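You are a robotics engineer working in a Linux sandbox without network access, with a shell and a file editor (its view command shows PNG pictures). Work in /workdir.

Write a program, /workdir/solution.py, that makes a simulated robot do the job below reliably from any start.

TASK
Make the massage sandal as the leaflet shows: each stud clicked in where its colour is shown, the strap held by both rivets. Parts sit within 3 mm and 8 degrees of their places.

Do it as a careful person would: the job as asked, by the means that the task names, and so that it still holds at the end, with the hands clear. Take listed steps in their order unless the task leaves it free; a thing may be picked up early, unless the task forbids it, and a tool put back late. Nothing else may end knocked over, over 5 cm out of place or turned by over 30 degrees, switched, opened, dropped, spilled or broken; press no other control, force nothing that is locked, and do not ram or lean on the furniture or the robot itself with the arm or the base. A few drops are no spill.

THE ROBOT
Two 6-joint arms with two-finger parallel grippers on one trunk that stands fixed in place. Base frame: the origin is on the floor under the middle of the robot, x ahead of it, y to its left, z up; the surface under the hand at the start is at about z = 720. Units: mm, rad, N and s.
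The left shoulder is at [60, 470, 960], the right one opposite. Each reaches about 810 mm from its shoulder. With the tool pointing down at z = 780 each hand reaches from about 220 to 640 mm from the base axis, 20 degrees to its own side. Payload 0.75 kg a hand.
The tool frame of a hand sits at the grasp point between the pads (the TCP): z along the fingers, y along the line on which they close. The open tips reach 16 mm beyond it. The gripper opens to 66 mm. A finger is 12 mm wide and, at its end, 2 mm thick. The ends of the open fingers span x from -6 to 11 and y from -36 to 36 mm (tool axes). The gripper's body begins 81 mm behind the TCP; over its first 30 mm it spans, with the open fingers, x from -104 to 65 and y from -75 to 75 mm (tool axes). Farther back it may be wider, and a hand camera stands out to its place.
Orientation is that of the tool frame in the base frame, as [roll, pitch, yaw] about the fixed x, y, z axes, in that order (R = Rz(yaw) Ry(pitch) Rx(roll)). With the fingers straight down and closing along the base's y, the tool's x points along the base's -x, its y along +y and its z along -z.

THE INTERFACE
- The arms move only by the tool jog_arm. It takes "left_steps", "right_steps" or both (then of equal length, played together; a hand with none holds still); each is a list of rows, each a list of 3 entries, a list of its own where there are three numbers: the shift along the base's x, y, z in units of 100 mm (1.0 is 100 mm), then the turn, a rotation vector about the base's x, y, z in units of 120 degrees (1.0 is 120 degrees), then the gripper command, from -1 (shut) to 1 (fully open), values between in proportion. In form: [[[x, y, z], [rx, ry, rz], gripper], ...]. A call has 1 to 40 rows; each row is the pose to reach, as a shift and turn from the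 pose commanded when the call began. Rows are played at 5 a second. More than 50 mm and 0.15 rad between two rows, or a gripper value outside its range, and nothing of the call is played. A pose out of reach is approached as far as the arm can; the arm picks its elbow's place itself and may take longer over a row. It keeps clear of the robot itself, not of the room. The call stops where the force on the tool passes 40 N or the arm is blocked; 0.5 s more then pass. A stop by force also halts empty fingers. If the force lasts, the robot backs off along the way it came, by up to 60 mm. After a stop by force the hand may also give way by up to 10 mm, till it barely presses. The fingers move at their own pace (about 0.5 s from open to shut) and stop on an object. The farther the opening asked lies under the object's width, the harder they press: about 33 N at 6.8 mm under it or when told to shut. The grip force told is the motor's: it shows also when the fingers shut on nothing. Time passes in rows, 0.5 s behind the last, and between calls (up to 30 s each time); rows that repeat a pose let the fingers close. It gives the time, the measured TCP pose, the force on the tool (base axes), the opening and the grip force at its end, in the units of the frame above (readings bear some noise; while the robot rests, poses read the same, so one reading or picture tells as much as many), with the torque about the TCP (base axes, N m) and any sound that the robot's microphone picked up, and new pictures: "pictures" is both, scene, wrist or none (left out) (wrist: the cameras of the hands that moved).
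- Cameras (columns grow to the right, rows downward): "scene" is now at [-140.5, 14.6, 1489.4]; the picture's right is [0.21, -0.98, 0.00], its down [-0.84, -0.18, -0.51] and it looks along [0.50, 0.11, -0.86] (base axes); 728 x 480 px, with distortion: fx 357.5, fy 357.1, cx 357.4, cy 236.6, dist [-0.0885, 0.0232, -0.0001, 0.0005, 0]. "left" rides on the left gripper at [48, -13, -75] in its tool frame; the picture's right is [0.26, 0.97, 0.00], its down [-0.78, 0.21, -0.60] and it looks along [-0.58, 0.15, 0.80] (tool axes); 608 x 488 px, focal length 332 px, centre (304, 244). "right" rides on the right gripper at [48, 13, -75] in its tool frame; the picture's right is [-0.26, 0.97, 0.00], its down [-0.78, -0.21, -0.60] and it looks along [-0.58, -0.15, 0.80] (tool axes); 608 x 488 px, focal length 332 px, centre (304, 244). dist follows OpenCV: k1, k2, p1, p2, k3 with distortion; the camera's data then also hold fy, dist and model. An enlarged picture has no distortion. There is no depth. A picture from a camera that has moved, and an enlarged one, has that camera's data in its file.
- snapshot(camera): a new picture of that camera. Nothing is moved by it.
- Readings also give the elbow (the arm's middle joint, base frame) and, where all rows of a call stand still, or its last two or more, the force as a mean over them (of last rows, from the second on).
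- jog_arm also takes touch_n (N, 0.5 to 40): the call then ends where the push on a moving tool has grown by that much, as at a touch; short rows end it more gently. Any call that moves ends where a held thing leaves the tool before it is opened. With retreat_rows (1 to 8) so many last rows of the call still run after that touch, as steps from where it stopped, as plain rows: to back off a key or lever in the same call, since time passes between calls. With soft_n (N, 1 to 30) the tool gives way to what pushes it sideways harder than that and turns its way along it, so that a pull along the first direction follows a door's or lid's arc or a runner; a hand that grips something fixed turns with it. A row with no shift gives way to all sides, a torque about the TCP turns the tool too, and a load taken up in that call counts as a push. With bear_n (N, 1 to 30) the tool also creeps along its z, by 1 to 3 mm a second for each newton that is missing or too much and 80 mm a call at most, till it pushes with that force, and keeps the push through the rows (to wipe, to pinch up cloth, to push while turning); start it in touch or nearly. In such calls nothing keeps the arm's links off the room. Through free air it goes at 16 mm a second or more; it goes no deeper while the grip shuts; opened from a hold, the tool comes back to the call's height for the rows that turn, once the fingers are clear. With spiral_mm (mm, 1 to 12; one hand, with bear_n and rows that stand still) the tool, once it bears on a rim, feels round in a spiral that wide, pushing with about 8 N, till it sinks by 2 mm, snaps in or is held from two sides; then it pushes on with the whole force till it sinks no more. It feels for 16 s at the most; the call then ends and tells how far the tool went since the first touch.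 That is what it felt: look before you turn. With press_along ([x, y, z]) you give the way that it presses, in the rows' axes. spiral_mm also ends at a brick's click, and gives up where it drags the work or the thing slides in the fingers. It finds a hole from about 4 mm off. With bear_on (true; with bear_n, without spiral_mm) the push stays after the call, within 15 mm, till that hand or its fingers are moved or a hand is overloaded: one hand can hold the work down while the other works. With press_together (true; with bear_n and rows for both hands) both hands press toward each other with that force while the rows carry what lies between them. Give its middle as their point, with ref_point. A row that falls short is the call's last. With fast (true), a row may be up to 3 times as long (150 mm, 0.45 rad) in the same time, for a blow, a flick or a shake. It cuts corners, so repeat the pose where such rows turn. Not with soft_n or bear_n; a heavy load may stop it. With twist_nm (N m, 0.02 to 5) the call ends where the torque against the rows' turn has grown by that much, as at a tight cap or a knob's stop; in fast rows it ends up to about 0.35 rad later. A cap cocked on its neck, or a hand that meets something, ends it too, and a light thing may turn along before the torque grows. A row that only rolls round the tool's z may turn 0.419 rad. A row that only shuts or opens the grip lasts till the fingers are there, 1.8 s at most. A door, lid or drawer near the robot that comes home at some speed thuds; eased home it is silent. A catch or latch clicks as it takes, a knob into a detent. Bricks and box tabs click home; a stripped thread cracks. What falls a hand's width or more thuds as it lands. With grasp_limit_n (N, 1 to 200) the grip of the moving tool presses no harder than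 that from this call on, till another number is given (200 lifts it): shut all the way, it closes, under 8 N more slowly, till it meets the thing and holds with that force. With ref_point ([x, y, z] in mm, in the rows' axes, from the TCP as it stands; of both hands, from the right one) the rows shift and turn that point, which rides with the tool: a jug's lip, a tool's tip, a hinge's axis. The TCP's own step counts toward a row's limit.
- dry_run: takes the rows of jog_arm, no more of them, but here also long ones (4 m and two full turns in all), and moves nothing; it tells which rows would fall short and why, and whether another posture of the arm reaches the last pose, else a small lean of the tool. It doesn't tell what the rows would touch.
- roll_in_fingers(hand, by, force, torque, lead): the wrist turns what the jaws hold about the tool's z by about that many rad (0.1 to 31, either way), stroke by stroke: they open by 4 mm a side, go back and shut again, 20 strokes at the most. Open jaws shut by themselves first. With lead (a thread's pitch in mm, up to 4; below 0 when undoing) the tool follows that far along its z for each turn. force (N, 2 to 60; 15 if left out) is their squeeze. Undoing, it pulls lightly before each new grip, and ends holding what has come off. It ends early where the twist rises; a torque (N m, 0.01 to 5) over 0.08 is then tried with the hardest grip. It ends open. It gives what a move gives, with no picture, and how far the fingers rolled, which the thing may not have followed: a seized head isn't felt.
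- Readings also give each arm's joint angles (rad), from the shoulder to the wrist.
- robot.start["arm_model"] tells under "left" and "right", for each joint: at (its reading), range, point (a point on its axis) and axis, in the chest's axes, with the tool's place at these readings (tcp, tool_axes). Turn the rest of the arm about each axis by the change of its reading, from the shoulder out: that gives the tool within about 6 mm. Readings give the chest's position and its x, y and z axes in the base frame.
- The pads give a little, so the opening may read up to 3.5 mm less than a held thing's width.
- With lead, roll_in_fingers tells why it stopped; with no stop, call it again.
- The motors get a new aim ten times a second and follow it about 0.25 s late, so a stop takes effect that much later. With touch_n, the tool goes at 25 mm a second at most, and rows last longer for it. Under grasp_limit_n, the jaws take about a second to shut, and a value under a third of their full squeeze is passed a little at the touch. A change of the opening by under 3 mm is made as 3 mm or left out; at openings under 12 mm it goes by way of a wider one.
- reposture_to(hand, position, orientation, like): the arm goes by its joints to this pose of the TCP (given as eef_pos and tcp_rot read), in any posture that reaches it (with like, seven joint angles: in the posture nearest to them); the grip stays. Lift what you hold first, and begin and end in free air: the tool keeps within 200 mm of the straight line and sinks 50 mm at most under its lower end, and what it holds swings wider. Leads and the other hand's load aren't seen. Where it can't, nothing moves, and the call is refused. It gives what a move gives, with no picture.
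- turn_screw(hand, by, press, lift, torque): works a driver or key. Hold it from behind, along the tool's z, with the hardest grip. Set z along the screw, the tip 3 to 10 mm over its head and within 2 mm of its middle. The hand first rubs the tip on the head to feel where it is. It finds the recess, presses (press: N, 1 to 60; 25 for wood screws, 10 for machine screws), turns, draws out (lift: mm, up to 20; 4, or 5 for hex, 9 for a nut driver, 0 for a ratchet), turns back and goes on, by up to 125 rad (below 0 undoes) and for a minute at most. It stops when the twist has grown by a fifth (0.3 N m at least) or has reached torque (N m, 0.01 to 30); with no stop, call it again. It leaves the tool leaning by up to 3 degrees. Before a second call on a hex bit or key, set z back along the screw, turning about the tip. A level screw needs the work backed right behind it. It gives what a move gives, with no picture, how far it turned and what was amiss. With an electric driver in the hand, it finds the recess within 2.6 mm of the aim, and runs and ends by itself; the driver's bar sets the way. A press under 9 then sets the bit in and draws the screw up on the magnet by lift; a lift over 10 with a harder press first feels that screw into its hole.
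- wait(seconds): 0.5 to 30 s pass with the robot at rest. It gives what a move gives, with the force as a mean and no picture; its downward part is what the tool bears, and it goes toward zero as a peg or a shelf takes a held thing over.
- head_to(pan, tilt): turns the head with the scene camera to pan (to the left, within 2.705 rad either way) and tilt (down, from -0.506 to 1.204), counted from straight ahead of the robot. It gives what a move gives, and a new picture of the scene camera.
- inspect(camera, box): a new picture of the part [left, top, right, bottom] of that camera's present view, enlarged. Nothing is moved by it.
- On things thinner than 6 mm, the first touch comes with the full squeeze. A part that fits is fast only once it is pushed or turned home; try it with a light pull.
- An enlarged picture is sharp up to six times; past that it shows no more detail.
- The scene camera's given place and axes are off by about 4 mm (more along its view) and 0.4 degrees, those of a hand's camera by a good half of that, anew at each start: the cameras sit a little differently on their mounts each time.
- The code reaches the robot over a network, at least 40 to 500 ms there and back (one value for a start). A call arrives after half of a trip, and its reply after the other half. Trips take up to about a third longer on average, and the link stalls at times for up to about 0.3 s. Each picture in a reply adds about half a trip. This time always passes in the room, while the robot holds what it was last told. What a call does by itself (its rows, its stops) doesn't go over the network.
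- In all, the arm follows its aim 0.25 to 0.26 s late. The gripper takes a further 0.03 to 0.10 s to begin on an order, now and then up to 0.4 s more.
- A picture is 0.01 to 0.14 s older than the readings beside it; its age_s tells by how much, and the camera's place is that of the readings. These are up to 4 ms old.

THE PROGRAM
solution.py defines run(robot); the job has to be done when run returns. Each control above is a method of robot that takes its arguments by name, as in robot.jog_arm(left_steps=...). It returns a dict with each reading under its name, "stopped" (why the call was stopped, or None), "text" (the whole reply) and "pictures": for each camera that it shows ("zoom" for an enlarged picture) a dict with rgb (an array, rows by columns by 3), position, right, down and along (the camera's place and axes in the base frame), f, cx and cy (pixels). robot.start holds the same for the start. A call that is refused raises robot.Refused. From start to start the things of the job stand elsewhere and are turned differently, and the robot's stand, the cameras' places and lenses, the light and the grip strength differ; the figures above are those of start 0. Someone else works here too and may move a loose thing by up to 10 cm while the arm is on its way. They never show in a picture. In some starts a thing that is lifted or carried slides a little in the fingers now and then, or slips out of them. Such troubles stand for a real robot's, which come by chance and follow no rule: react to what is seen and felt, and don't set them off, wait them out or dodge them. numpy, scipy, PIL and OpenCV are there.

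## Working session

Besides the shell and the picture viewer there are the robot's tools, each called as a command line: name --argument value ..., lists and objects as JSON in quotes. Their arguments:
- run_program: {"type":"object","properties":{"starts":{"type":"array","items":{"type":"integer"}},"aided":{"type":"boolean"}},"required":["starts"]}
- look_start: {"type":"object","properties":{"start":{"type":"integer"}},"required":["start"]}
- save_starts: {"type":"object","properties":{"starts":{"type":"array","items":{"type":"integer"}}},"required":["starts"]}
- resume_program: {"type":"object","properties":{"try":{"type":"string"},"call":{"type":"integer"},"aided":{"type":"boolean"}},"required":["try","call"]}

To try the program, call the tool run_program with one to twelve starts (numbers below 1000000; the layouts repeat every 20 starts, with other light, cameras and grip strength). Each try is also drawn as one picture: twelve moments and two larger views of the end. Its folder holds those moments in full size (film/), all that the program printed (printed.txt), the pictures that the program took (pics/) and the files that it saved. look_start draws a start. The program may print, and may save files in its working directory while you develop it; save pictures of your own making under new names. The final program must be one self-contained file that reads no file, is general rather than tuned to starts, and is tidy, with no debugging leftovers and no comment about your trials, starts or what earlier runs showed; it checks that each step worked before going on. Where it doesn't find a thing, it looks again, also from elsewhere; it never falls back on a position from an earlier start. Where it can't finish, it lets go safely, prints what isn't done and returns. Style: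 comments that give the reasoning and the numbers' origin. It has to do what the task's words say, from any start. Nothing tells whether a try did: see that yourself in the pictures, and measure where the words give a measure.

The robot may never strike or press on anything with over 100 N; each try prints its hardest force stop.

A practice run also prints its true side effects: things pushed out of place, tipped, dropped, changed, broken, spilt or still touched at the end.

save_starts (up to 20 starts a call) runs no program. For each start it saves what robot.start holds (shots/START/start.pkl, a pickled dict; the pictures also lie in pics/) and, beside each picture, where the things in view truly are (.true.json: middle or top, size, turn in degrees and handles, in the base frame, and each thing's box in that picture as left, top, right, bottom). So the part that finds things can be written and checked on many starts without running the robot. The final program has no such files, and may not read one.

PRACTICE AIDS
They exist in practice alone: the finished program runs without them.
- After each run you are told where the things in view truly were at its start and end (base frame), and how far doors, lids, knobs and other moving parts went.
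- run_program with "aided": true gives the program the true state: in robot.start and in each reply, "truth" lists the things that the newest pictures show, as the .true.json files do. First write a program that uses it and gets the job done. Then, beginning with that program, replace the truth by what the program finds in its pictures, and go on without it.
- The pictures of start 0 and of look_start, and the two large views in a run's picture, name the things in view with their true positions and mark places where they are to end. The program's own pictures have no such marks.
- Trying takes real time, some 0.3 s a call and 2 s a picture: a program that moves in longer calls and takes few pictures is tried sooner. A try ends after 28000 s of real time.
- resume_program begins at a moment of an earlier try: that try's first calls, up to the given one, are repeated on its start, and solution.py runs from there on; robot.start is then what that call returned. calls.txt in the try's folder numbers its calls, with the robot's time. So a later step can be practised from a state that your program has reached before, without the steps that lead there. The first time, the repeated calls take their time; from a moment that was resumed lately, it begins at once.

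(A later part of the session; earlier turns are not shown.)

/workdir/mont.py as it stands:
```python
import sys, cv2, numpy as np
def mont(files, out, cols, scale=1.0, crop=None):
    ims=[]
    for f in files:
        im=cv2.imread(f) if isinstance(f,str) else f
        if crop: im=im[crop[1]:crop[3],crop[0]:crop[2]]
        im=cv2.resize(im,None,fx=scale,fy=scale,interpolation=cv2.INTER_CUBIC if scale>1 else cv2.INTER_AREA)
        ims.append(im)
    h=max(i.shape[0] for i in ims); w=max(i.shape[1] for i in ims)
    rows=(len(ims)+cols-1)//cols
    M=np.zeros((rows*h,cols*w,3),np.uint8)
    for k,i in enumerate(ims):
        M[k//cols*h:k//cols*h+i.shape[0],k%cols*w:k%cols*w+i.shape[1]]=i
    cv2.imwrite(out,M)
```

run_program --starts '[1]' --aided true

```text
start 1: the program ran to its end; ended at 13 s after 15 calls; force stops 0; side effects: none; picture: runs/002_start1/film.png
truly, at the start (base frame, mm): wooden sandal sole middle [472.0, 0.0, 742.0], turned -90.0 degrees; black sandal strap middle [339.0, 54.0, 763.0], turned -18.0 degrees; large red massage stud middle [420.0, 210.0, 747.0], turned -90.0 degrees; medium yellow massage stud middle [370.0, 260.0, 746.0], turned -90.0 degrees; small blue massage stud middle [420.0, -210.0, 746.0], turned -90.0 degrees; large red massage stud middle [540.0, -210.0, 740.0], turned 88.0 degrees; medium yellow massage stud middle [537.0, 178.0, 738.0], turned -80.0 degrees; small blue massage stud middle [384.0, 155.0, 736.0], turned 49.0 degrees; medium yellow massage stud middle [517.0, -245.0, 738.0], turned -35.0 degrees; large red massage stud middle [488.0, 319.0, 741.0], turned 81.0 degrees; medium yellow massage stud middle [434.0, -305.0, 738.0], turned 5.0 degrees; small blue massage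 stud middle [420.0, 260.0, 746.0], turned -90.0 degrees; brass rivet middle [335.0, -180.0, 736.0], turned 5.0 degrees; brass rivet middle [310.0, -242.0, 736.0], turned 19.0 degrees; grey work board middle [410.0, 0.0, 732.0], turned -90.0 degrees
truly, at the end (base frame, mm): wooden sandal sole middle [472.0, 0.0, 742.0], turned -90.0 degrees; black sandal strap middle [339.0, 54.0, 763.0], turned -18.0 degrees; large red massage stud middle [420.0, 210.0, 747.0], turned -90.0 degrees; medium yellow massage stud middle [370.0, 260.0, 746.0], turned -90.0 degrees; small blue massage stud middle [420.0, -210.0, 746.0], turned -90.0 degrees; large red massage stud middle [540.0, -210.0, 740.0], turned 88.0 degrees; medium yellow massage stud middle [537.0, 178.0, 738.0], turned -80.0 degrees; small blue massage stud middle [384.0, 155.0, 736.0], turned 49.0 degrees; medium yellow massage stud middle [517.0, -245.0, 738.0], turned -35.0 degrees; large red massage stud middle [488.0, 319.0, 741.0], turned 81.0 degrees; medium yellow massage stud middle [434.0, -305.0, 738.0], turned 5.0 degrees; small blue massage stud middle [420.0, 260.0, 746.0], turned -90.0 degrees; brass rivet middle [335.0, -180.0, 736.0], turned 5.0 degrees; brass rivet middle [310.0, -242.0, 736.0], turned 19.0 degrees; cream brush cup middle [610.0, -370.0, 768.0], turned -90.0 degrees; steel dish for used swabs middle [600.0, -500.0, 729.0], turned -2.0 degrees
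: [730.0, 754.0]}, {'name': 'black sandal strap', 'centre': [339.0, 54.0, 763.0], 'size': [75.0, 91.0, 66.0], 'yaw': -18.0, 'tilt': 0, 'foot_top_z': [730.0, 796.0]}, {'name': 'large red massage stud', 'centre': [420.0, 210.0, 747.0], 'size': [20.0, 20.0, 22.0], 'yaw': -90.0, 'tilt': 0, 'foot_top_z': [736.0, 758.0]}, {'name': 'medium yellow massage stud', 'centre': [370.0, 260.0, 746.0], 'size': [16.0, 16.0, 21.0], 'yaw': -90.0, 'tilt': 0, 'foot_top_z': [736.0, 757.0]}, {'name': 'small blue massage stud', 'centre': [420.0, -210.0, 746.0], 'size': [13.0, 13.0, 20.0], 'yaw': -90.0, 'tilt': 0, 'foot_top_z': [736.0, 756.0]}, {'name': 'large red massage stud', 'centre': [540.0, -210.0, 740.0], 'size': [20.0, 20.0, 22.0], 'yaw': 88.0, 'tilt': 90, 'foot_top_z': [726.0, 754.0]}, {'name': 'medium yellow massage stud', 'centre': [537.0, 178.0, 738.0], 'size': [16.0, 16.0, 21.0], 'yaw': -80.0, 'tilt': 90, 'foot_top_z': [728.0, 748.0]}, {'name': 'small blue massage stud', 'centre': [384.0, 155.0, 736.0], 'size': [13.0, 13.0, 20.0], 'yaw': 49.0, 'tilt': 90, 'foot_top_z': [728.0, 744.0]}, {'name': 'medium yellow massage stud', 'centre': [517.0, -245.0, 738.0], 'size': [16.0, 16.0, 21.0], 'yaw': -35.0, 'tilt': 90, 'foot_top_z': [728.0, 748.0]}, {'name': 'large red massage stud', 'centre': [488.0, 319.0, 741.0], 'size': [20.0, 20.0, 22.0], 'yaw': 81.0, 'tilt': 0, 'foot_top_z': [730.0, 752.0]}, {'name': 'medium yellow massage stud', 'centre': [434.0, -305.0, 738.0], 'size': [16.0, 16.0, 21.0], 'yaw': 5.0, 'tilt': 90, 'foot_top_z': [728.0, 748.0]}, {'name': 'small blue massage stud', 'centre': [420.0, 260.0, 746.0], 'size': [13.0, 13.0, 20.0], 'yaw': -90.0, 'tilt': 0, 'foot_top_z': [736.0, 756.0]}, {'name': 'brass rivet', 'centre': [335.0, -180.0, 736.0], 'size': [12.0, 12.0, 22.0], 'yaw':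 5.0, 'tilt': 90, 'foot_top_z': [728.0, 744.0]}, {'name': 'brass rivet', 'centre': [310.0, -242.0, 736.0], 'size': [12.0, 12.0, 22.0], 'yaw': 19.0, 'tilt': 90, 'foot_top_z': [728.0, 744.0]}, {'name': 'grey work board', 'centre': [410.0, 0.0, 732.0], 'size': [640.0, 280.0, 25.0], 'yaw': -90.0, 'tilt': 0, 'foot_top_z': [720.0, 745.0]}]
2.93 times; it has an f, cx and cy of its own {'position': array([-1.233e+02, -1.000e-01,  1.511e+03]), 'right': array([-0.0012, -1.    ,  0.    ]), 'down': array([-0.683 ,  0.0008, -0.7305]), 'along': array([ 0.7305, -0.0009, -0.683 ]), 'f': 1144.0, 'cx': 262.6, 'cy': 418.3, 'age_s': 0.053} (479, 728, 3)
(479, 728, 3)
(479, 728, 3)
(479, 728, 3)
(479, 728, 3)
```

```bash
cd /workdir; ls runs/002_start1 runs/002_start1/*/; cat runs/002_start1/calls.txt | cut -c1-200; head -c 2500 runs/002_start1/printed.txt
```

```text
runs/002_start1:
calls.txt
film
film.png
pics
printed.txt
solution.py

runs/002_start1/film/:
00_0s.png
01_0s.png
02_7s.png
03_7s.png
04_7s.png
05_7s.png
06_9s.png
07_9s.png
08_9s.png
09_9s.png
10_13s.png
11_13s.png

runs/002_start1/pics/:
000_left.json
000_left.png
000_right.json
000_right.png
000_scene.json
000_scene.png
006_scene.json
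006_scene.png
007_zoom.json
007_zoom.png
008_zoom.json
008_zoom.png
009_zoom.json
009_zoom.png
010_zoom.json
010_zoom.png
011_zoom.json
011_zoom.png
012_zoom.json
012_zoom.png
013_zoom.json
013_zoom.png
014_zoom.json
014_zoom.png
015_zoom.json
015_zoom.png
016_zoom.json
016_zoom.png
1 1.2 s wait
2 3.2 s jog_arm
3 4.4 s wait
4 7.2 s jog_arm
5 8.7 s head_to
6 9.1 s inspect
7 9.5 s inspect
8 10.0 s inspect
9 10.4 s inspect
10 10.8 s inspect
11 11.2 s inspect
12 11.7 s inspect
13 12.1 s inspect
14 12.5 s inspect
15 12.9 s inspect
t: 3.2
left_eef_pos: [349.7, 495.7, 1000.0]
left_tcp_rot: [-3.136, -0.026, 3.138]
left_force: [4.1, 0.4, 1.5]
left_torque: [0.0, 0.15, -0.02]
left_grip_width: 65.9
left_finger_force: 0.1
left_joint angles: [-0.091, -0.183, 0.0, 1.977, 0.003, 1.375, -0.094]
left_elbow: [63.7, 469.9, 1266.2]
right_eef_pos: [349.3, -53.8, 1009.8]
right_tcp_rot: [-3.133, -0.011, -3.14]
right_force: [1.4, 2.2, 1.1]
right_torque: [-0.09, 0.05, -0.01]
right_grip_width: 65.9
right_finger_force: 0.1
right_joint angles: [0.962, 0.565, 0.0, 0.911, 0.003, 1.679, 0.958]
right_elbow: [181.0, -297.0, 1181.2]
left joints allow a turn about the tool's z of: [2.967, -3.142]
chest position: [-0.0, 0.1, 960.0]
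chest axes: [[1.0, 0.0, 0.0], [0.0, 1.0, 0.0], [0.0, 0.0, 1.0]]
head pan, tilt: [-0.134, 1.007]
t: 7.2
left_eef_pos: [349.4, 496.7, 999.9]
left_tcp_rot: [-3.134, -0.026, 3.141]
left_force: [5.6, -0.1, 1.3]
left_torque: [0.0, 0.09, 0.0]
left_grip_width: 65.9
left_finger_force: 0.1
left_joint angles: [-0.094, -0.185, 0.0, 1.977, 0.005, 1.375, -0.098]
left_elbow: [63.0, 469.9, 1266.1]
right_eef_pos: [351.2, -446.9, 1001.4]
right_tcp_rot: [3.136, -0.021, -3.136]
right_force: [5.0, 0.7, 1.0]
right_torque: [-0.02, 0.1, 0.01]
right_grip_width: 65.9
right_finger_force: 0.0
right_joint angles: [0.075, -0.185, 0.0, 1.972, 0.007, 1.375, 0.066]
right_elbow: [63.9, -469.9, 1266.1]
right joints allow a turn about the tool's z of: [2.967, -2.967]
chest position: [-0.0, 0.1, 960.0]
chest axes: [[1.0, 0.0, 0.0], [0.0, 1.0, 0.0], [0.0, 0.0, 1.0]]
head pan, tilt: [-0.134, 1.007]
t: 8.7
left_eef_pos: [349.4, 496.7, 999.9]
left_tcp_rot: [-3.134, -0.026, 3.141]
left_force: [5.0, 1.0, 1.0]
left_torque: [0.0, 0.09, 0.01]
left_grip_width: 65.9
left_finger_force: 0.0
left_joint angles: [-0.094, -0.185, 0.0, 1.977, 0.005, 1.375, -0.098]
left_elbow: [63.0, 469.9, 1266.1]
right_eef_pos: [351.3, -448.7, 1001.3]
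right_tcp_rot: [3.135, -0.023, -3.138]
right_force: [5.1, -0.1, 0.8]
right_torque: [-0.04, 0.09, 0.0]
right_grip_width: 65.9
right_finger_force: 0.1
right_joint angles: [0.068, -0.185, 0.0, 1.974, 0.007, 1.375, 0.063]
right_elbow: [63.1, -470.0, 1265.8]
chest position: [-0.0, 0.1, 960.0]
chest axes: [[1.0, 0.0, 0.0], [0.0, 1.0, 0.0], [0.0, 0.0, 1.0]]
head pan, tilt: [-0.002, 0.752]
[{'name': 'wooden sandal sole', 'centre': [472.0, 0.0, 742.0], 'size': [276.0, 108.0, 24.0], 'yaw': -90.0, 'tilt': 0, 'foot_top_z': [730.0, 754.0]}, {'name': 'black sandal strap', 'centre': [339.0, 54.0, 763.0], 'size': [75.0, 91.0
```

```bash
cd /workdir; python3 -c "
from mont import mont
d='runs/002_start1/pics/'
mont([d+'006_scene.png',d+'007_zoom.png']+[d+'%03d_zoom.png'%i for i in (8,10,9,11)],'v/a.png',2)
mont([d+'%03d_zoom.png'%i for i in (12,13,14,15,16)],'v/b.png',2)
"
```

```text
(no output)
```

View /workdir/v/a.png

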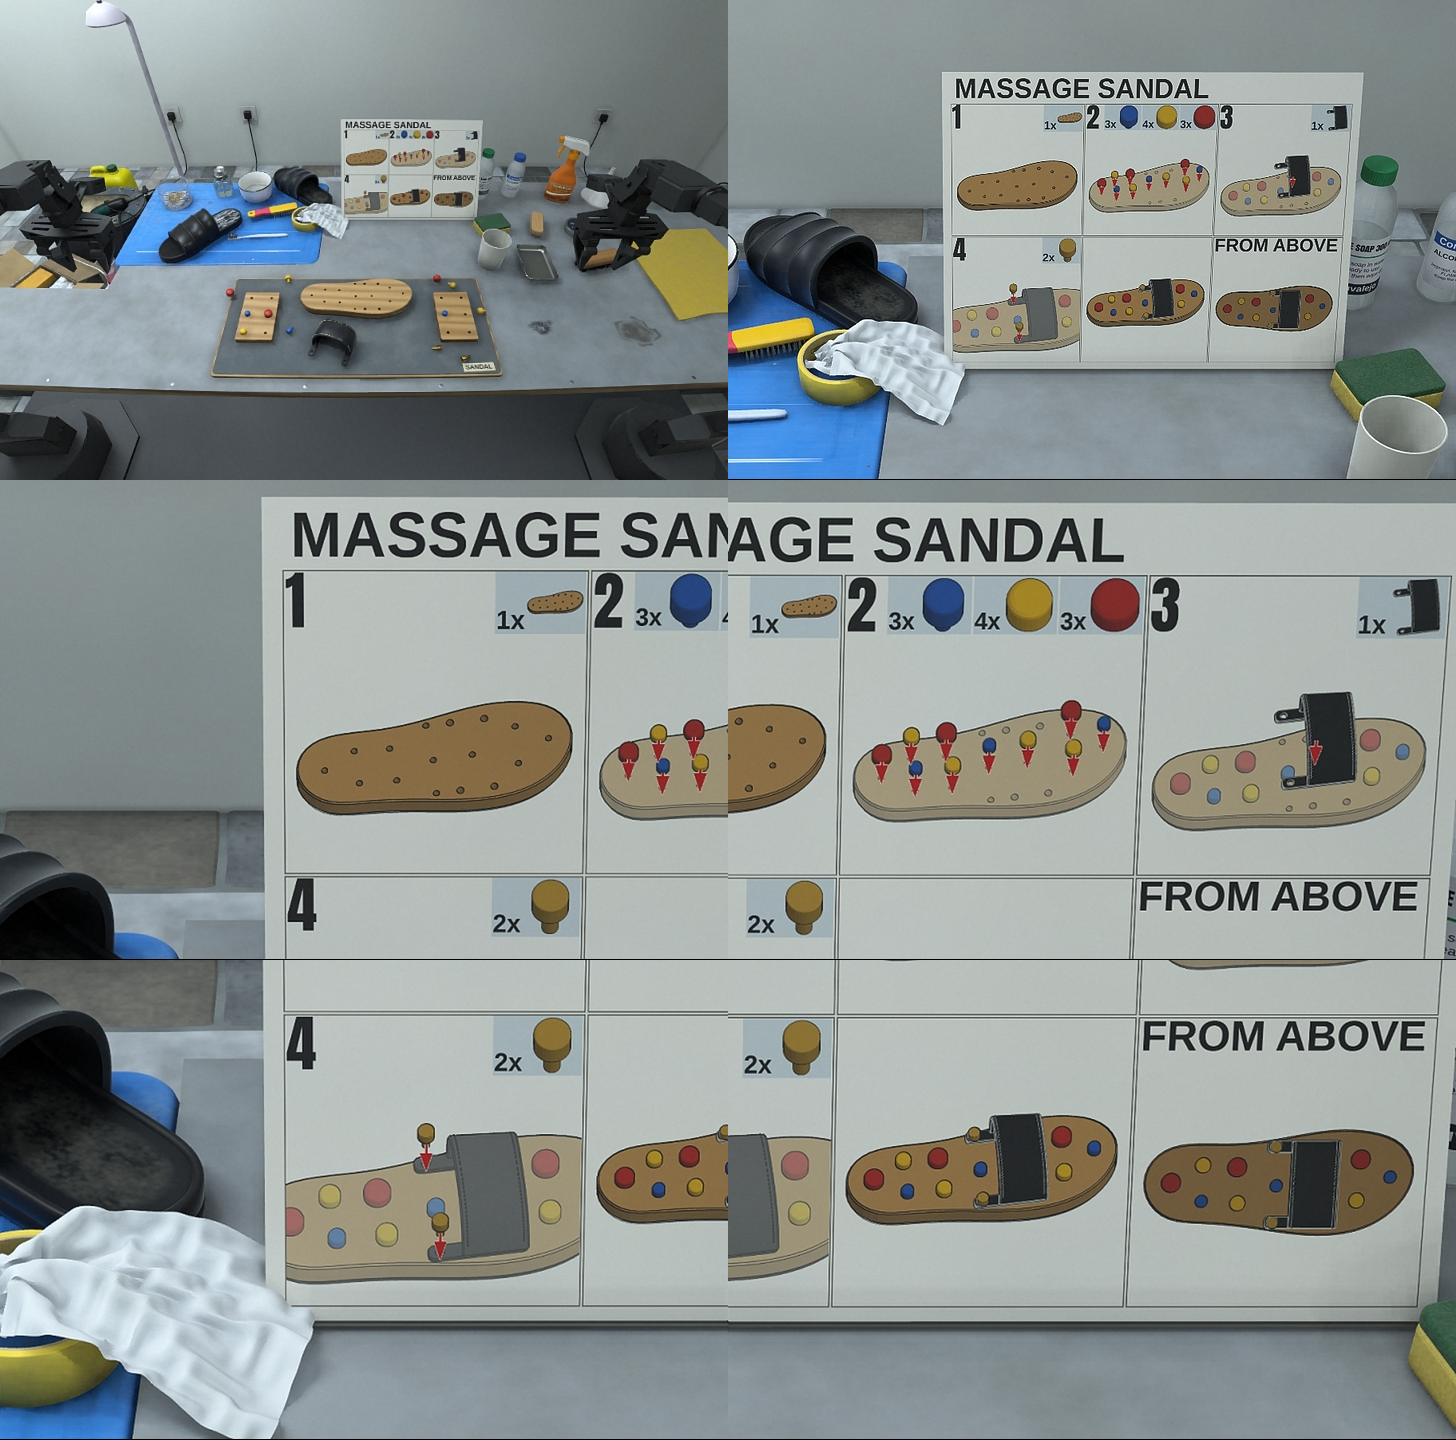

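View /workdir/v/b.png

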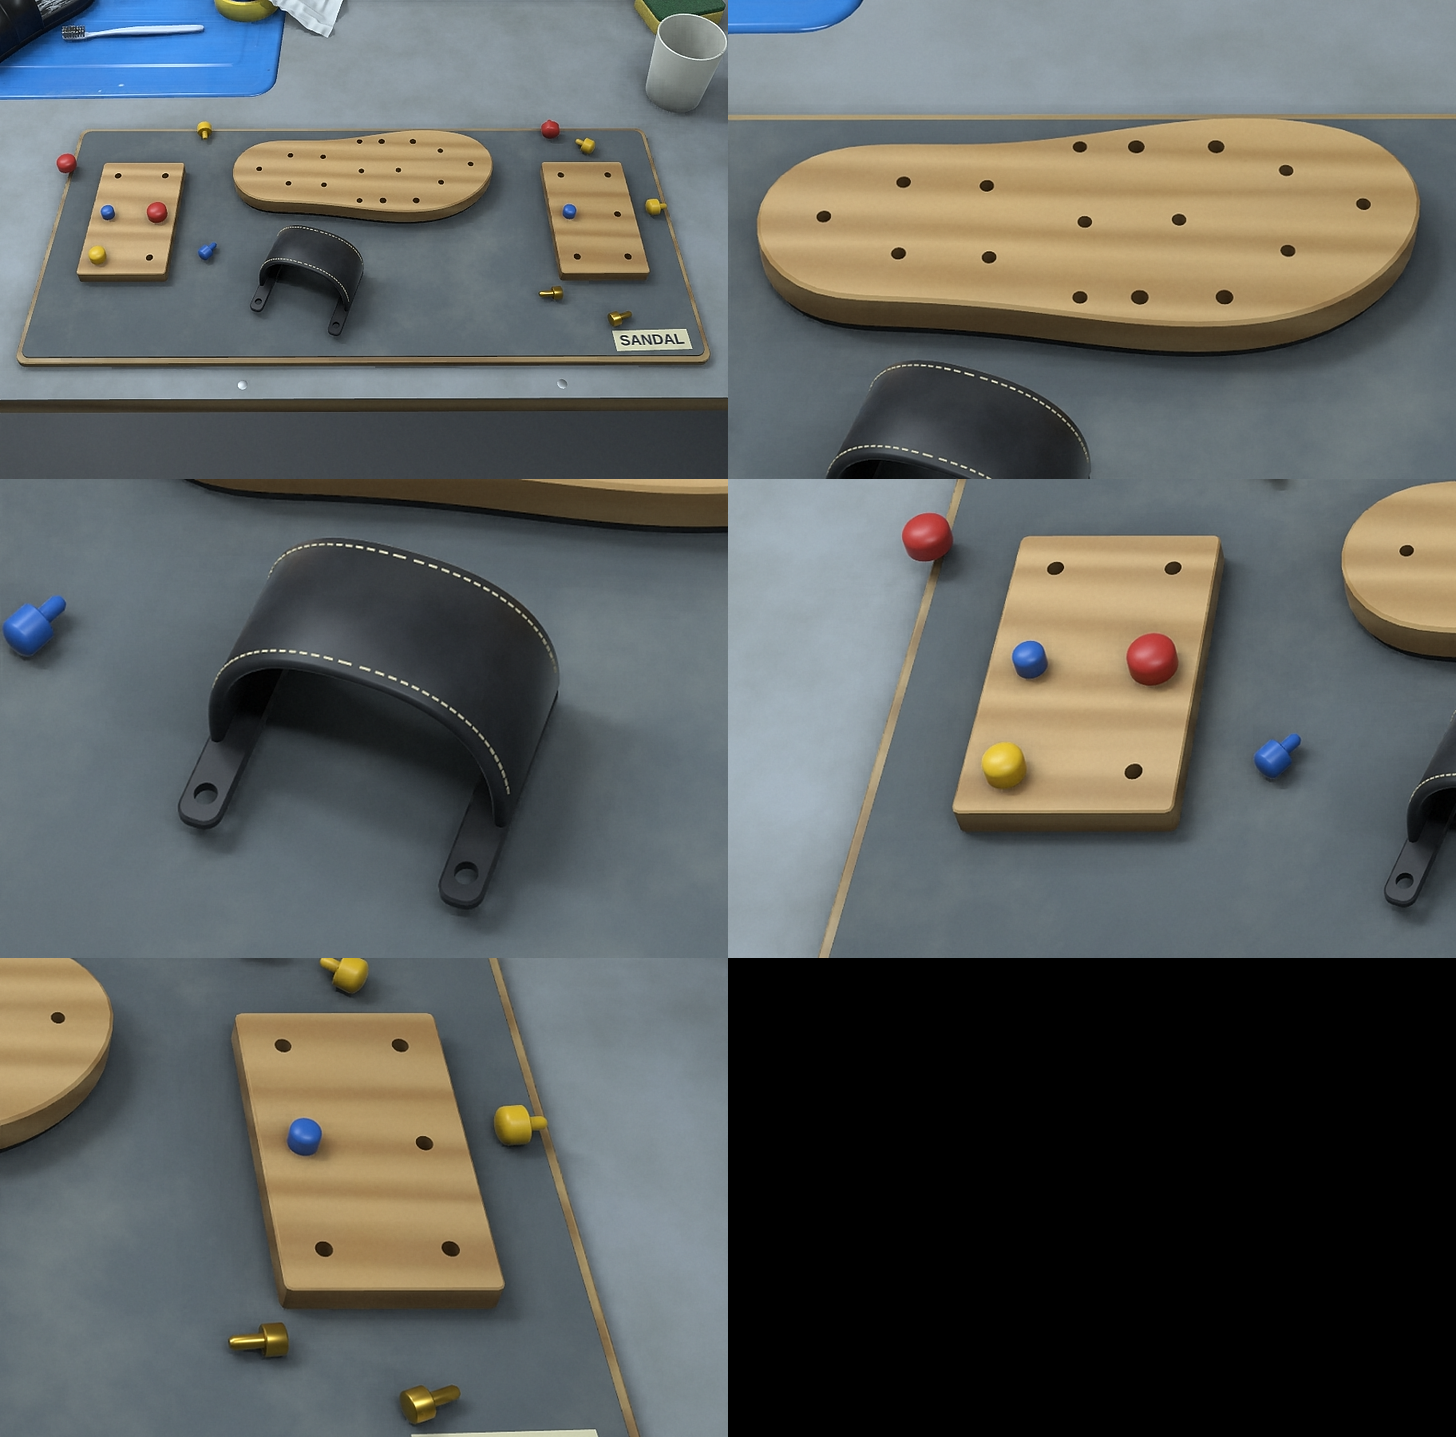

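```bash
cd /workdir; cat > solution.py <<'E'
import numpy as np, cv2, json
def run(robot):
    s=robot.start
    rows={}
    for hand,p in (('left',[300,560,1020]),('right',[300,-600,1020])):
        cur=np.array(s[hand+'_eef_pos']); d=np.array(p)-cur
        n=14
        rows[hand+'_steps']=[[list(d*(i+1)/n/100),[0,0,0],1] for i in range(n)]
    robot.jog_arm(**rows,pictures='none')
    T={t['name']:t['centre'] for t in s['truth']}
    by=T['grey work board'][1]; bx=T['grey work board'][0]
    r=robot.head_to(pan=float(np.arctan2(by,600)),tilt=0.8)
    json.dump(r['truth'],open('truth.json','w'))
    p=r['pictures']['scene']
    def box(P,w,h):
        v=np.array(P)-p['position']; z=v@p['along']
        u=p['cx']+p['f']*(v@p['right'])/z; vv=p['cy']+p['f']*(v@p['down'])/z
        return [int(u-w/2),int(vv-h/2),int(u+w/2),int(vv+h/2)]
    r=robot.inspect(camera='scene',box=box([bx+400,by-150,820],170,130)); print(r['pictures']['zoom']['rgb'].shape,r['text'])
    for dy in (250,0,-250):
        r=robot.inspect(camera='scene',box=box([bx+30,by+dy,730],150,150)); print(r['pictures']['zoom']['rgb'].shape,r['text'])
E
```

```text
(no output)
```

run_program --starts '[20,22,23,24,25,26,27,28,29,30]' --aided true

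```text
start 20: the program ran to its end; ended at 6 s after 6 calls; force stops 0; side effects: none; picture: runs/003_start20/film.png
truly, at the start (base frame, mm): wooden sandal sole middle [501.0, 1.0, 742.0], turned -9.0 degrees; black sandal strap middle [410.0, 233.0, 763.0], turned -158.0 degrees; large red massage stud middle [504.0, 251.0, 741.0], turned -87.0 degrees; medium yellow massage stud middle [391.0, 359.0, 738.0], turned -119.0 degrees; small blue massage stud middle [470.0, -110.0, 746.0], turned -90.0 degrees; large red massage stud middle [520.0, -110.0, 747.0], turned -90.0 degrees; medium yellow massage stud middle [623.0, 327.0, 730.0], turned -3.0 degrees; small blue massage stud middle [420.0, 310.0, 746.0], turned -90.0 degrees; medium yellow massage stud middle [579.0, -147.0, 738.0], turned -137.0 degrees; large red massage stud middle [638.0, 398.0, 731.0], turned 86.0 degrees; medium yellow massage stud middle [470.0, -160.0, 746.0], turned -90.0 degrees; small blue massage stud middle [470.0, 360.0, 746.0], turned -90.0 degrees; brass rivet middle [361.0, -122.0, 736.0], turned 69.0 degrees; brass rivet middle [380.0, -173.0, 736.0], turned 88.0 degrees; grey work board middle [460.0, 100.0, 732.0], turned -90.0 degrees
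truly, at the end (base frame, mm): wooden sandal sole middle [501.0, 1.0, 742.0], turned -9.0 degrees; black sandal strap middle [410.0, 233.0, 763.0], turned -158.0 degrees; large red massage stud middle [504.0, 251.0, 741.0], turned -87.0 degrees; medium yellow massage stud middle [391.0, 359.0, 738.0], turned -119.0 degrees; small blue massage stud middle [470.0, -110.0, 746.0], turned -90.0 degrees; large red massage stud middle [520.0, -110.0, 747.0], turned -90.0 degrees; medium yellow massage stud middle [623.0, 327.0, 730.0], turned -3.0 degrees; small blue massage stud middle [420.0, 310.0, 746.0], turned -90.0 degrees; medium yellow massage stud middle [579.0, -147.0, 738.0], turned -137.0 degrees; large red massage stud middle [638.0, 398.0, 731.0], turned 86.0 degrees; medium yellow massage stud middle [470.0, -160.0, 746.0], turned -90.0 degrees; small blue massage stud middle [470.0, 360.0, 746.0], turned -90.0 degrees; brass rivet middle [361.0, -122.0, 736.0], turned 69.0 degrees; brass rivet middle [380.0, -173.0, 736.0], turned 88.0 degrees
(479, 728, 3) 3.58 times; it has an f, cx and cy of its own
(479, 728, 3) 3.12 times; it has an f, cx and cy of its own
(479, 728, 3) 3.16 times; it has an f, cx and cy of its own
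(479, 728, 3) 3.10 times; it has an f, cx and cy of its own

start 22: the program ran to its end; ended at 7 s after 6 calls; force stops 0; side effects: none; picture: runs/003_start22/film.png
truly, at the start (base frame, mm): wooden sandal sole middle [471.0, 10.0, 742.0], turned -91.0 degrees; black sandal strap middle [308.0, 48.0, 763.0], turned -58.0 degrees; large red massage stud middle [397.0, 186.0, 741.0], turned -123.0 degrees; medium yellow massage stud middle [336.0, 274.0, 738.0], turned -139.0 degrees; small blue massage stud middle [415.0, -199.0, 746.0], turned -91.0 degrees; large red massage stud middle [508.0, -199.0, 741.0], turned 17.0 degrees; medium yellow massage stud middle [472.0, 220.0, 746.0], turned -91.0 degrees; small blue massage stud middle [322.0, 181.0, 736.0], turned 172.0 degrees; medium yellow massage stud middle [563.0, -219.0, 730.0], turned 25.0 degrees; large red massage stud middle [538.0, 252.0, 741.0], turned -135.0 degrees; medium yellow massage stud middle [404.0, -288.0, 738.0], turned -125.0 degrees; small blue massage stud middle [434.0, 317.0, 736.0], turned -63.0 degrees; brass rivet middle [365.0, -198.0, 743.0], turned -91.0 degrees; brass rivet middle [334.0, -216.0, 736.0], turned 134.0 degrees; grey work board middle [409.0, 11.0, 732.0], turned -91.0 degrees
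truly, at the end (base frame, mm): wooden sandal sole middle [471.0, 10.0, 742.0], turned -91.0 degrees; black sandal strap middle [308.0, 48.0, 763.0], turned -58.0 degrees; large red massage stud middle [397.0, 186.0, 741.0], turned -123.0 degrees; medium yellow massage stud middle [336.0, 274.0, 738.0], turned -139.0 degrees; small blue massage stud middle [415.0, -199.0, 746.0], turned -91.0 degrees; large red massage stud middle [508.0, -199.0, 741.0], turned 17.0 degrees; medium yellow massage stud middle [472.0, 220.0, 746.0], turned -91.0 degrees; small blue massage stud middle [322.0, 181.0, 736.0], turned 172.0 degrees; medium yellow massage stud middle [563.0, -219.0, 730.0], turned 25.0 degrees; large red massage stud middle [538.0, 252.0, 741.0], turned -135.0 degrees; medium yellow massage stud middle [404.0, -288.0, 738.0], turned -125.0 degrees; small blue massage stud middle [434.0, 317.0, 736.0], turned -63.0 degrees; brass rivet middle [365.0, -198.0, 743.0], turned -91.0 degrees; brass rivet middle [334.0, -216.0, 736.0], turned 134.0 degrees; horsehair polish brush middle [600.0, -680.0, 738.0], turned -78.0 degrees; steel dish for used swabs middle [600.0, -500.0, 729.0], turned -2.0 degrees
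(479, 728, 3) 3.61 times; it has an f, cx and cy of its own
(479, 728, 3) 3.11 times; it has an f, cx and cy of its own
(479, 728, 3) 3.15 times; it has an f, cx and cy of its own
(479, 728, 3) 3.11 times; it has an f, cx and cy of its own

start 23: the program ran to its end; ended at 6 s after 6 calls; force stops 0; side effects: none; picture: runs/003_start23/film.png
truly, at the start (base frame, mm): wooden sandal sole middle [539.0, -217.0, 742.0], turned -59.0 degrees; black sandal strap middle [311.0, -166.0, 763.0], turned 83.0 degrees; large red massage stud middle [395.0, -26.0, 741.0], turned 108.0 degrees; medium yellow massage stud middle [329.0, 35.0, 738.0], turned -56.0 degrees; small blue massage stud middle [420.0, -410.0, 746.0], turned -90.0 degrees; large red massage stud middle [470.0, -410.0, 747.0], turned -90.0 degrees; medium yellow massage stud middle [470.0, 10.0, 746.0], turned -90.0 degrees; small blue massage stud middle [297.0, -29.0, 736.0], turned 19.0 degrees; medium yellow massage stud middle [509.0, -469.0, 738.0], turned 0.0 degrees; large red massage stud middle [437.0, 189.0, 730.0], turned 61.0 degrees; medium yellow massage stud middle [420.0, -460.0, 746.0], turned -90.0 degrees; small blue massage stud middle [392.0, 107.0, 736.0], turned -88.0 degrees; brass rivet middle [311.0, -443.0, 736.0], turned -60.0 degrees; brass rivet middle [315.0, -477.0, 736.0], turned 53.0 degrees; grey work board middle [410.0, -200.0, 732.0], turned -90.0 degrees; cream brush cup middle [610.0, -570.0, 768.0], turned -90.0 degrees
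truly, at the end (base frame, mm): wooden sandal sole middle [539.0, -217.0, 742.0], turned -59.0 degrees; black sandal strap middle [311.0, -166.0, 763.0], turned 83.0 degrees; large red massage stud middle [395.0, -26.0, 741.0], turned 108.0 degrees; medium yellow massage stud middle [329.0, 35.0, 738.0], turned -56.0 degrees; small blue massage stud middle [420.0, -410.0, 746.0], turned -90.0 degrees; large red massage stud middle [470.0, -410.0, 747.0], turned -90.0 degrees; medium yellow massage stud middle [470.0, 10.0, 746.0], turned -90.0 degrees; small blue massage stud middle [297.0, -29.0, 736.0], turned 19.0 degrees; medium yellow massage stud middle [509.0, -469.0, 738.0], turned 0.0 degrees; large red massage stud middle [437.0, 189.0, 730.0], turned 61.0 degrees; medium yellow massage stud middle [420.0, -460.0, 746.0], turned -90.0 degrees; small blue massage stud middle [392.0, 107.0, 736.0], turned -88.0 degrees; brass rivet middle [311.0, -443.0, 736.0], turned -60.0 degrees; brass rivet middle [315.0, -477.0, 736.0], turned 53.0 degrees; cream brush cup middle [610.0, -570.0, 768.0], turned -90.0 degrees; steel dish for used swabs middle [600.0, -700.0, 729.0], turned -2.0 degrees
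(479, 728, 3) 3.62 times; it has an f, cx and cy of its own
(479, 728, 3) 3.09 times; it has an f, cx and cy of its own
(479, 728, 3) 3.16 times; it has an f, cx and cy of its own
(479, 728, 3) 3.13 times; it has an f, cx and cy of its own

start 24: the program ran to its end; ended at 5 s after 6 calls; force stops 0; side effects: none; picture: runs/003_start24/film.png
truly, at the start (base frame, mm): wooden sandal sole middle [458.0, -64.0, 742.0], turned -7.0 degrees; black sandal strap middle [362.0, 80.0, 763.0], turned 51.0 degrees; large red massage stud middle [435.0, 217.0, 741.0], turned -10.0 degrees; medium yellow massage stud middle [346.0, 359.0, 738.0], turned 49.0 degrees; small blue massage stud middle [420.0, -160.0, 746.0], turned -90.0 degrees; large red massage stud middle [539.0, -185.0, 741.0], turned 83.0 degrees; medium yellow massage stud middle [500.0, 232.0, 738.0], turned 6.0 degrees; small blue massage stud middle [329.0, 271.0, 736.0], turned 29.0 degrees; medium yellow massage stud middle [536.0, -242.0, 738.0], turned -96.0 degrees; large red massage stud middle [503.0, 348.0, 741.0], turned -32.0 degrees; medium yellow massage stud middle [447.0, -245.0, 738.0], turned 84.0 degrees; small blue massage stud middle [448.0, 366.0, 736.0], turned 30.0 degrees; brass rivet middle [370.0, -160.0, 743.0], turned -90.0 degrees; brass rivet middle [396.0, -262.0, 736.0], turned 14.0 degrees; grey work board middle [410.0, 50.0, 732.0], turned -90.0 degrees
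truly, at the end (base frame, mm): wooden sandal sole middle [458.0, -64.0, 742.0], turned -7.0 degrees; black sandal strap middle [362.0, 80.0, 763.0], turned 51.0 degrees; large red massage stud middle [435.0, 217.0, 741.0], turned -10.0 degrees; medium yellow massage stud middle [346.0, 359.0, 738.0], turned 49.0 degrees; small blue massage stud middle [420.0, -160.0, 746.0], turned -90.0 degrees; large red massage stud middle [539.0, -185.0, 741.0], turned 83.0 degrees; medium yellow massage stud middle [500.0, 232.0, 738.0], turned 6.0 degrees; small blue massage stud middle [329.0, 271.0, 736.0], turned 29.0 degrees; medium yellow massage stud middle [536.0, -242.0, 738.0], turned -96.0 degrees; large red massage stud middle [503.0, 348.0, 741.0], turned -32.0 degrees; medium yellow massage stud middle [447.0, -245.0, 738.0], turned 84.0 degrees; small blue massage stud middle [448.0, 366.0, 736.0], turned 30.0 degrees; brass rivet middle [370.0, -160.0, 743.0], turned -90.0 degrees; brass rivet middle [396.0, -262.0, 736.0], turned 14.0 degrees; horsehair polish brush middle [600.0, -630.0, 738.0], turned -78.0 degrees; steel dish for used swabs middle [600.0, -450.0, 729.0], turned -2.0 degrees
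(479, 728, 3) 3.59 times; it has an f, cx and cy of its own
(479, 728, 3) 3.10 times; it has an f, cx and cy of its own
(479, 728, 3) 3.14 times; it has an f, cx and cy of its own
(479, 728, 3) 3.09 times; it has an f, cx and cy of its own

start 25: the program ran to its end; ended at 5 s after 6 calls; force stops 0; side effects: none; picture: runs/003_start25/film.png
truly, at the start (base frame, mm): wooden sandal sole middle [596.0, -133.0, 742.0], turned 70.0 degrees; black sandal strap middle [392.0, -39.0, 763.0], turned -19.0 degrees; large red massage stud middle [472.0, 100.0, 747.0], turned -91.0 degrees; medium yellow massage stud middle [362.0, 169.0, 738.0], turned -58.0 degrees; small blue massage stud middle [468.0, -320.0, 746.0], turned -91.0 degrees; large red massage stud middle [588.0, -321.0, 740.0], turned 89.0 degrees; medium yellow massage stud middle [528.0, 66.0, 738.0], turned 10.0 degrees; small blue massage stud middle [359.0, 132.0, 736.0], turned -90.0 degrees; medium yellow massage stud middle [507.0, -397.0, 737.0], turned -20.0 degrees; large red massage stud middle [549.0, 193.0, 741.0], turned 79.0 degrees; medium yellow massage stud middle [454.0, -409.0, 738.0], turned -19.0 degrees; small blue massage stud middle [478.0, 197.0, 736.0], turned 51.0 degrees; brass rivet middle [357.0, -322.0, 736.0], turned -74.0 degrees; brass rivet middle [363.0, -390.0, 736.0], turned -69.0 degrees; grey work board middle [460.0, -110.0, 732.0], turned -91.0 degrees
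truly, at the end (base frame, mm): wooden sandal sole middle [596.0, -133.0, 742.0], turned 70.0 degrees; black sandal strap middle [392.0, -39.0, 763.0], turned -19.0 degrees; large red massage stud middle [472.0, 100.0, 747.0], turned -91.0 degrees; medium yellow massage stud middle [362.0, 169.0, 738.0], turned -58.0 degrees; small blue massage stud middle [468.0, -320.0, 746.0], turned -91.0 degrees; large red massage stud middle [588.0, -321.0, 740.0], turned 89.0 degrees; medium yellow massage stud middle [528.0, 66.0, 738.0], turned 10.0 degrees; small blue massage stud middle [359.0, 132.0, 736.0], turned -90.0 degrees; medium yellow massage stud middle [507.0, -397.0, 737.0], turned -20.0 degrees; large red massage stud middle [549.0, 193.0, 741.0], turned 79.0 degrees; medium yellow massage stud middle [454.0, -409.0, 738.0], turned -19.0 degrees; small blue massage stud middle [478.0, 197.0, 736.0], turned 51.0 degrees; brass rivet middle [357.0, -322.0, 736.0], turned -74.0 degrees; brass rivet middle [363.0, -390.0, 736.0], turned -69.0 degrees
(479, 728, 3) 3.61 times; it has an f, cx and cy of its own
(479, 728, 3) 3.11 times; it has an f, cx and cy of its own
(479, 728, 3) 3.16 times; it has an f, cx and cy of its own
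(479, 728, 3) 3.13 times; it has an f, cx and cy of its own

start 26: the program ran to its end; ended at 5 s after 6 calls; force stops 0; side effects: none; picture: runs/003_start26/film.png
truly, at the start (base frame, mm): wooden sandal sole middle [581.0, -55.0, 742.0], turned -49.0 degrees; black sandal strap middle [340.0, -20.0, 763.0], turned -20.0 degrees; large red massage stud middle [476.0, 116.0, 741.0], turned -103.0 degrees; medium yellow massage stud middle [395.0, 252.0, 738.0], turned -125.0 degrees; small blue massage stud middle [470.0, -260.0, 746.0], turned -90.0 degrees; large red massage stud middle [565.0, -263.0, 741.0], turned -169.0 degrees; medium yellow massage stud middle [574.0, 125.0, 738.0], turned -131.0 degrees; small blue massage stud middle [365.0, 132.0, 736.0], turned -57.0 degrees; medium yellow massage stud middle [545.0, -351.0, 738.0], turned 31.0 degrees; large red massage stud middle [578.0, 187.0, 741.0], turned -81.0 degrees; medium yellow massage stud middle [470.0, -310.0, 746.0], turned -90.0 degrees; small blue massage stud middle [470.0, 210.0, 746.0], turned -90.0 degrees; brass rivet middle [420.0, -260.0, 743.0], turned -90.0 degrees; brass rivet middle [358.0, -352.0, 736.0], turned 0.0 degrees; grey work board middle [460.0, -50.0, 732.0], turned -90.0 degrees
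truly, at the end (base frame, mm): wooden sandal sole middle [581.0, -55.0, 742.0], turned -49.0 degrees; black sandal strap middle [340.0, -20.0, 763.0], turned -20.0 degrees; large red massage stud middle [476.0, 116.0, 741.0], turned -103.0 degrees; medium yellow massage stud middle [395.0, 252.0, 738.0], turned -125.0 degrees; small blue massage stud middle [470.0, -260.0, 746.0], turned -90.0 degrees; large red massage stud middle [565.0, -263.0, 741.0], turned -169.0 degrees; medium yellow massage stud middle [574.0, 125.0, 738.0], turned -131.0 degrees; small blue massage stud middle [365.0, 132.0, 736.0], turned -57.0 degrees; medium yellow massage stud middle [545.0, -351.0, 738.0], turned 31.0 degrees; large red massage stud middle [578.0, 187.0, 741.0], turned -81.0 degrees; medium yellow massage stud middle [470.0, -310.0, 746.0], turned -90.0 degrees; small blue massage stud middle [470.0, 210.0, 746.0], turned -90.0 degrees; brass rivet middle [420.0, -260.0, 743.0], turned -90.0 degrees; brass rivet middle [358.0, -352.0, 736.0], turned 0.0 degrees
(479, 728, 3) 3.59 times; it has an f, cx and cy of its own
(479, 728, 3) 3.09 times; it has an f, cx and cy of its own
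(479, 728, 3) 3.15 times; it has an f, cx and cy of its own
(479, 728, 3) 3.11 times; it has an f, cx and cy of its own

start 27: the program ran to its end; ended at 5 s after 6 calls; force stops 0; side effects: none; picture: runs/003_start27/film.png
truly, at the start (base frame, mm): wooden sandal sole middle [541.0, -145.0, 742.0], turned -131.0 degrees; black sandal strap middle [321.0, -125.0, 763.0], turned -143.0 degrees; large red massage stud middle [417.0, 39.0, 740.0], turned 0.0 degrees; medium yellow massage stud middle [340.0, 168.0, 738.0], turned -114.0 degrees; small blue massage stud middle [420.0, -310.0, 746.0], turned -90.0 degrees; large red massage stud middle [517.0, -311.0, 741.0], turned 73.0 degrees; medium yellow massage stud middle [513.0, 135.0, 738.0], turned -65.0 degrees; small blue massage stud middle [377.0, 20.0, 736.0], turned -60.0 degrees; medium yellow massage stud middle [464.0, -396.0, 738.0], turned -86.0 degrees; large red massage stud middle [519.0, 182.0, 741.0], turned -91.0 degrees; medium yellow massage stud middle [420.0, -360.0, 746.0], turned -90.0 degrees; small blue massage stud middle [420.0, 160.0, 746.0], turned -90.0 degrees; brass rivet middle [311.0, -326.0, 736.0], turned -56.0 degrees; brass rivet middle [391.0, -399.0, 736.0], turned -8.0 degrees; grey work board middle [410.0, -100.0, 732.0], turned -90.0 degrees
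truly, at the end (base frame, mm): wooden sandal sole middle [541.0, -145.0, 742.0], turned -131.0 degrees; black sandal strap middle [321.0, -125.0, 763.0], turned -143.0 degrees; large red massage stud middle [417.0, 39.0, 740.0], turned 0.0 degrees; medium yellow massage stud middle [340.0, 168.0, 738.0], turned -114.0 degrees; small blue massage stud middle [420.0, -310.0, 746.0], turned -90.0 degrees; large red massage stud middle [517.0, -311.0, 741.0], turned 73.0 degrees; medium yellow massage stud middle [513.0, 135.0, 738.0], turned -65.0 degrees; small blue massage stud middle [377.0, 20.0, 736.0], turned -60.0 degrees; medium yellow massage stud middle [464.0, -396.0, 738.0], turned -86.0 degrees; large red massage stud middle [519.0, 182.0, 741.0], turned -91.0 degrees; medium yellow massage stud middle [420.0, -360.0, 746.0], turned -90.0 degrees; small blue massage stud middle [420.0, 160.0, 746.0], turned -90.0 degrees; brass rivet middle [311.0, -326.0, 736.0], turned -56.0 degrees; brass rivet middle [391.0, -399.0, 736.0], turned -8.0 degrees; steel dish for used swabs middle [600.0, -600.0, 729.0], turned -2.0 degrees; cream brush cup middle [610.0, -470.0, 768.0], turned -90.0 degrees
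(479, 728, 3) 3.61 times; it has an f, cx and cy of its own
(479, 728, 3) 3.09 times; it has an f, cx and cy of its own
(479, 728, 3) 3.15 times; it has an f, cx and cy of its own
(479, 728, 3) 3.12 times; it has an f, cx and cy of its own

start 28: the program ran to its end; ended at 5 s after 6 calls; force stops 0; side effects: none; picture: runs/003_start28/film.png
truly, at the start (base frame, mm): wooden sandal sole middle [522.0, -50.0, 742.0], turned -90.0 degrees; black sandal strap middle [400.0, -64.0, 763.0], turned -178.0 degrees; large red massage stud middle [493.0, 123.0, 741.0], turned -145.0 degrees; medium yellow massage stud middle [335.0, 192.0, 738.0], turned 60.0 degrees; small blue massage stud middle [470.0, -260.0, 746.0], turned -90.0 degrees; large red massage stud middle [572.0, -306.0, 741.0], turned 166.0 degrees; medium yellow massage stud middle [549.0, 154.0, 738.0], turned -62.0 degrees; small blue massage stud middle [385.0, 129.0, 736.0], turned -19.0 degrees; medium yellow massage stud middle [557.0, -349.0, 738.0], turned -47.0 degrees; large red massage stud middle [529.0, 260.0, 741.0], turned 2.0 degrees; medium yellow massage stud middle [495.0, -352.0, 738.0], turned -87.0 degrees; small blue massage stud middle [439.0, 269.0, 736.0], turned 31.0 degrees; brass rivet middle [420.0, -260.0, 743.0], turned -90.0 degrees; brass rivet middle [366.0, -352.0, 736.0], turned -34.0 degrees; grey work board middle [460.0, -50.0, 732.0], turned -90.0 degrees
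truly, at the end (base frame, mm): wooden sandal sole middle [522.0, -50.0, 742.0], turned -90.0 degrees; black sandal strap middle [400.0, -64.0, 763.0], turned -178.0 degrees; large red massage stud middle [493.0, 123.0, 741.0], turned -145.0 degrees; medium yellow massage stud middle [335.0, 192.0, 738.0], turned 60.0 degrees; small blue massage stud middle [470.0, -260.0, 746.0], turned -90.0 degrees; large red massage stud middle [572.0, -306.0, 741.0], turned 166.0 degrees; medium yellow massage stud middle [549.0, 154.0, 738.0], turned -62.0 degrees; small blue massage stud middle [385.0, 129.0, 736.0], turned -19.0 degrees; medium yellow massage stud middle [557.0, -349.0, 738.0], turned -47.0 degrees; large red massage stud middle [529.0, 260.0, 741.0], turned 2.0 degrees; medium yellow massage stud middle [495.0, -352.0, 738.0], turned -87.0 degrees; small blue massage stud middle [439.0, 269.0, 736.0], turned 31.0 degrees; brass rivet middle [420.0, -260.0, 743.0], turned -90.0 degrees; brass rivet middle [366.0, -352.0, 736.0], turned -34.0 degrees
(479, 728, 3) 3.60 times; it has an f, cx and cy of its own
(479, 728, 3) 3.10 times; it has an f, cx and cy of its own
(479, 728, 3) 3.16 times; it has an f, cx and cy of its own
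(479, 728, 3) 3.12 times; it has an f, cx and cy of its own

start 29: the program ran to its end; ended at 8 s after 6 calls; force stops 0; side effects: none; picture: runs/003_start29/film.png
truly, at the start (base frame, mm): wooden sandal sole middle [535.0, -190.0, 742.0], turned -174.0 degrees; black sandal strap middle [383.0, -41.0, 763.0], turned 27.0 degrees; large red massage stud middle [477.0, 108.0, 747.0], turned -90.0 degrees; medium yellow massage stud middle [316.0, 130.0, 730.0], turned 180.0 degrees; small blue massage stud middle [474.0, -312.0, 746.0], turned -90.0 degrees; large red massage stud middle [551.0, -291.0, 741.0], turned 57.0 degrees; medium yellow massage stud middle [499.0, 67.0, 738.0], turned -107.0 degrees; small blue massage stud middle [459.0, 58.0, 736.0], turned -96.0 degrees; medium yellow massage stud middle [555.0, -352.0, 738.0], turned 65.0 degrees; large red massage stud middle [527.0, 157.0, 747.0], turned -90.0 degrees; medium yellow massage stud middle [477.0, -398.0, 738.0], turned 57.0 degrees; small blue massage stud middle [483.0, 190.0, 736.0], turned 37.0 degrees; brass rivet middle [375.0, -317.0, 736.0], turned 69.0 degrees; brass rivet middle [361.0, -376.0, 736.0], turned 64.0 degrees; grey work board middle [465.0, -102.0, 732.0], turned -90.0 degrees
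truly, at the end (base frame, mm): wooden sandal sole middle [535.0, -190.0, 742.0], turned -174.0 degrees; black sandal strap middle [383.0, -41.0, 763.0], turned 27.0 degrees; large red massage stud middle [477.0, 108.0, 747.0], turned -90.0 degrees; medium yellow massage stud middle [316.0, 130.0, 730.0], turned 180.0 degrees; small blue massage stud middle [474.0, -312.0, 746.0], turned -90.0 degrees; large red massage stud middle [551.0, -291.0, 741.0], turned 57.0 degrees; medium yellow massage stud middle [499.0, 67.0, 738.0], turned -107.0 degrees; small blue massage stud middle [459.0, 58.0, 736.0], turned -96.0 degrees; medium yellow massage stud middle [555.0, -352.0, 738.0], turned 65.0 degrees; large red massage stud middle [527.0, 157.0, 747.0], turned -90.0 degrees; medium yellow massage stud middle [477.0, -398.0, 738.0], turned 57.0 degrees; small blue massage stud middle [483.0, 190.0, 736.0], turned 37.0 degrees; brass rivet middle [375.0, -317.0, 736.0], turned 69.0 degrees; brass rivet middle [361.0, -376.0, 736.0], turned 64.0 degrees
(479, 728, 3) 3.60 times; it has an f, cx and cy of its own
(479, 728, 3) 3.10 times; it has an f, cx and cy of its own
(479, 728, 3) 3.16 times; it has an f, cx and cy of its own
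(479, 728, 3) 3.13 times; it has an f, cx and cy of its own

start 30: the program ran to its end; ended at 6 s after 6 calls; force stops 0; side effects: none; picture: runs/003_start30/film.png
truly, at the start (base frame, mm): wooden sandal sole middle [477.0, 29.0, 742.0], turned 88.0 degrees; black sandal strap middle [317.0, 126.0, 763.0], turned -85.0 degrees; large red massage stud middle [420.0, 260.0, 747.0], turned -90.0 degrees; medium yellow massage stud middle [287.0, 348.0, 738.0], turned -29.0 degrees; small blue massage stud middle [420.0, -160.0, 746.0], turned -90.0 degrees; large red massage stud middle [522.0, -183.0, 741.0], turned -48.0 degrees; medium yellow massage stud middle [467.0, 222.0, 738.0], turned -37.0 degrees; small blue massage stud middle [273.0, 253.0, 736.0], turned 89.0 degrees; medium yellow massage stud middle [532.0, -236.0, 738.0], turned -55.0 degrees; large red massage stud middle [472.0, 342.0, 741.0], turned 94.0 degrees; medium yellow massage stud middle [446.0, -257.0, 738.0], turned 0.0 degrees; small blue massage stud middle [420.0, 310.0, 746.0], turned -90.0 degrees; brass rivet middle [350.0, -133.0, 736.0], turned 81.0 degrees; brass rivet middle [386.0, -278.0, 726.0], turned -88.0 degrees; grey work board middle [410.0, 50.0, 732.0], turned -90.0 degrees; pale blue toothbrush middle [715.0, 341.0, 727.0], turned 95.0 degrees
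truly, at the end (base frame, mm): wooden sandal sole middle [477.0, 29.0, 742.0], turned 88.0 degrees; black sandal strap middle [317.0, 126.0, 763.0], turned -85.0 degrees; large red massage stud middle [420.0, 260.0, 747.0], turned -90.0 degrees; medium yellow massage stud middle [287.0, 348.0, 738.0], turned -29.0 degrees; small blue massage stud middle [420.0, -160.0, 746.0], turned -90.0 degrees; large red massage stud middle [522.0, -183.0, 741.0], turned -48.0 degrees; medium yellow massage stud middle [467.0, 222.0, 738.0], turned -37.0 degrees; small blue massage stud middle [273.0, 253.0, 736.0], turned 89.0 degrees; medium yellow massage stud middle [532.0, -236.0, 738.0], turned -55.0 degrees; large red massage stud middle [472.0, 342.0, 741.0], turned 94.0 degrees; medium yellow massage stud middle [446.0, -257.0, 738.0], turned 0.0 degrees; small blue massage stud middle [420.0, 310.0, 746.0], turned -90.0 degrees; brass rivet middle [350.0, -133.0, 736.0], turned 81.0 degrees; brass rivet middle [386.0, -278.0, 726.0], turned -88.0 degrees; horsehair polish brush middle [600.0, -630.0, 738.0], turned -78.0 degrees
(479, 728, 3) 3.60 times; it has an f, cx and cy of its own
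(479, 728, 3) 3.11 times; it has an f, cx and cy of its own
(479, 728, 3) 3.15 times; it has an f, cx and cy of its own
(479, 728, 3) 3.10 times; it has an f, cx and cy of its own
```

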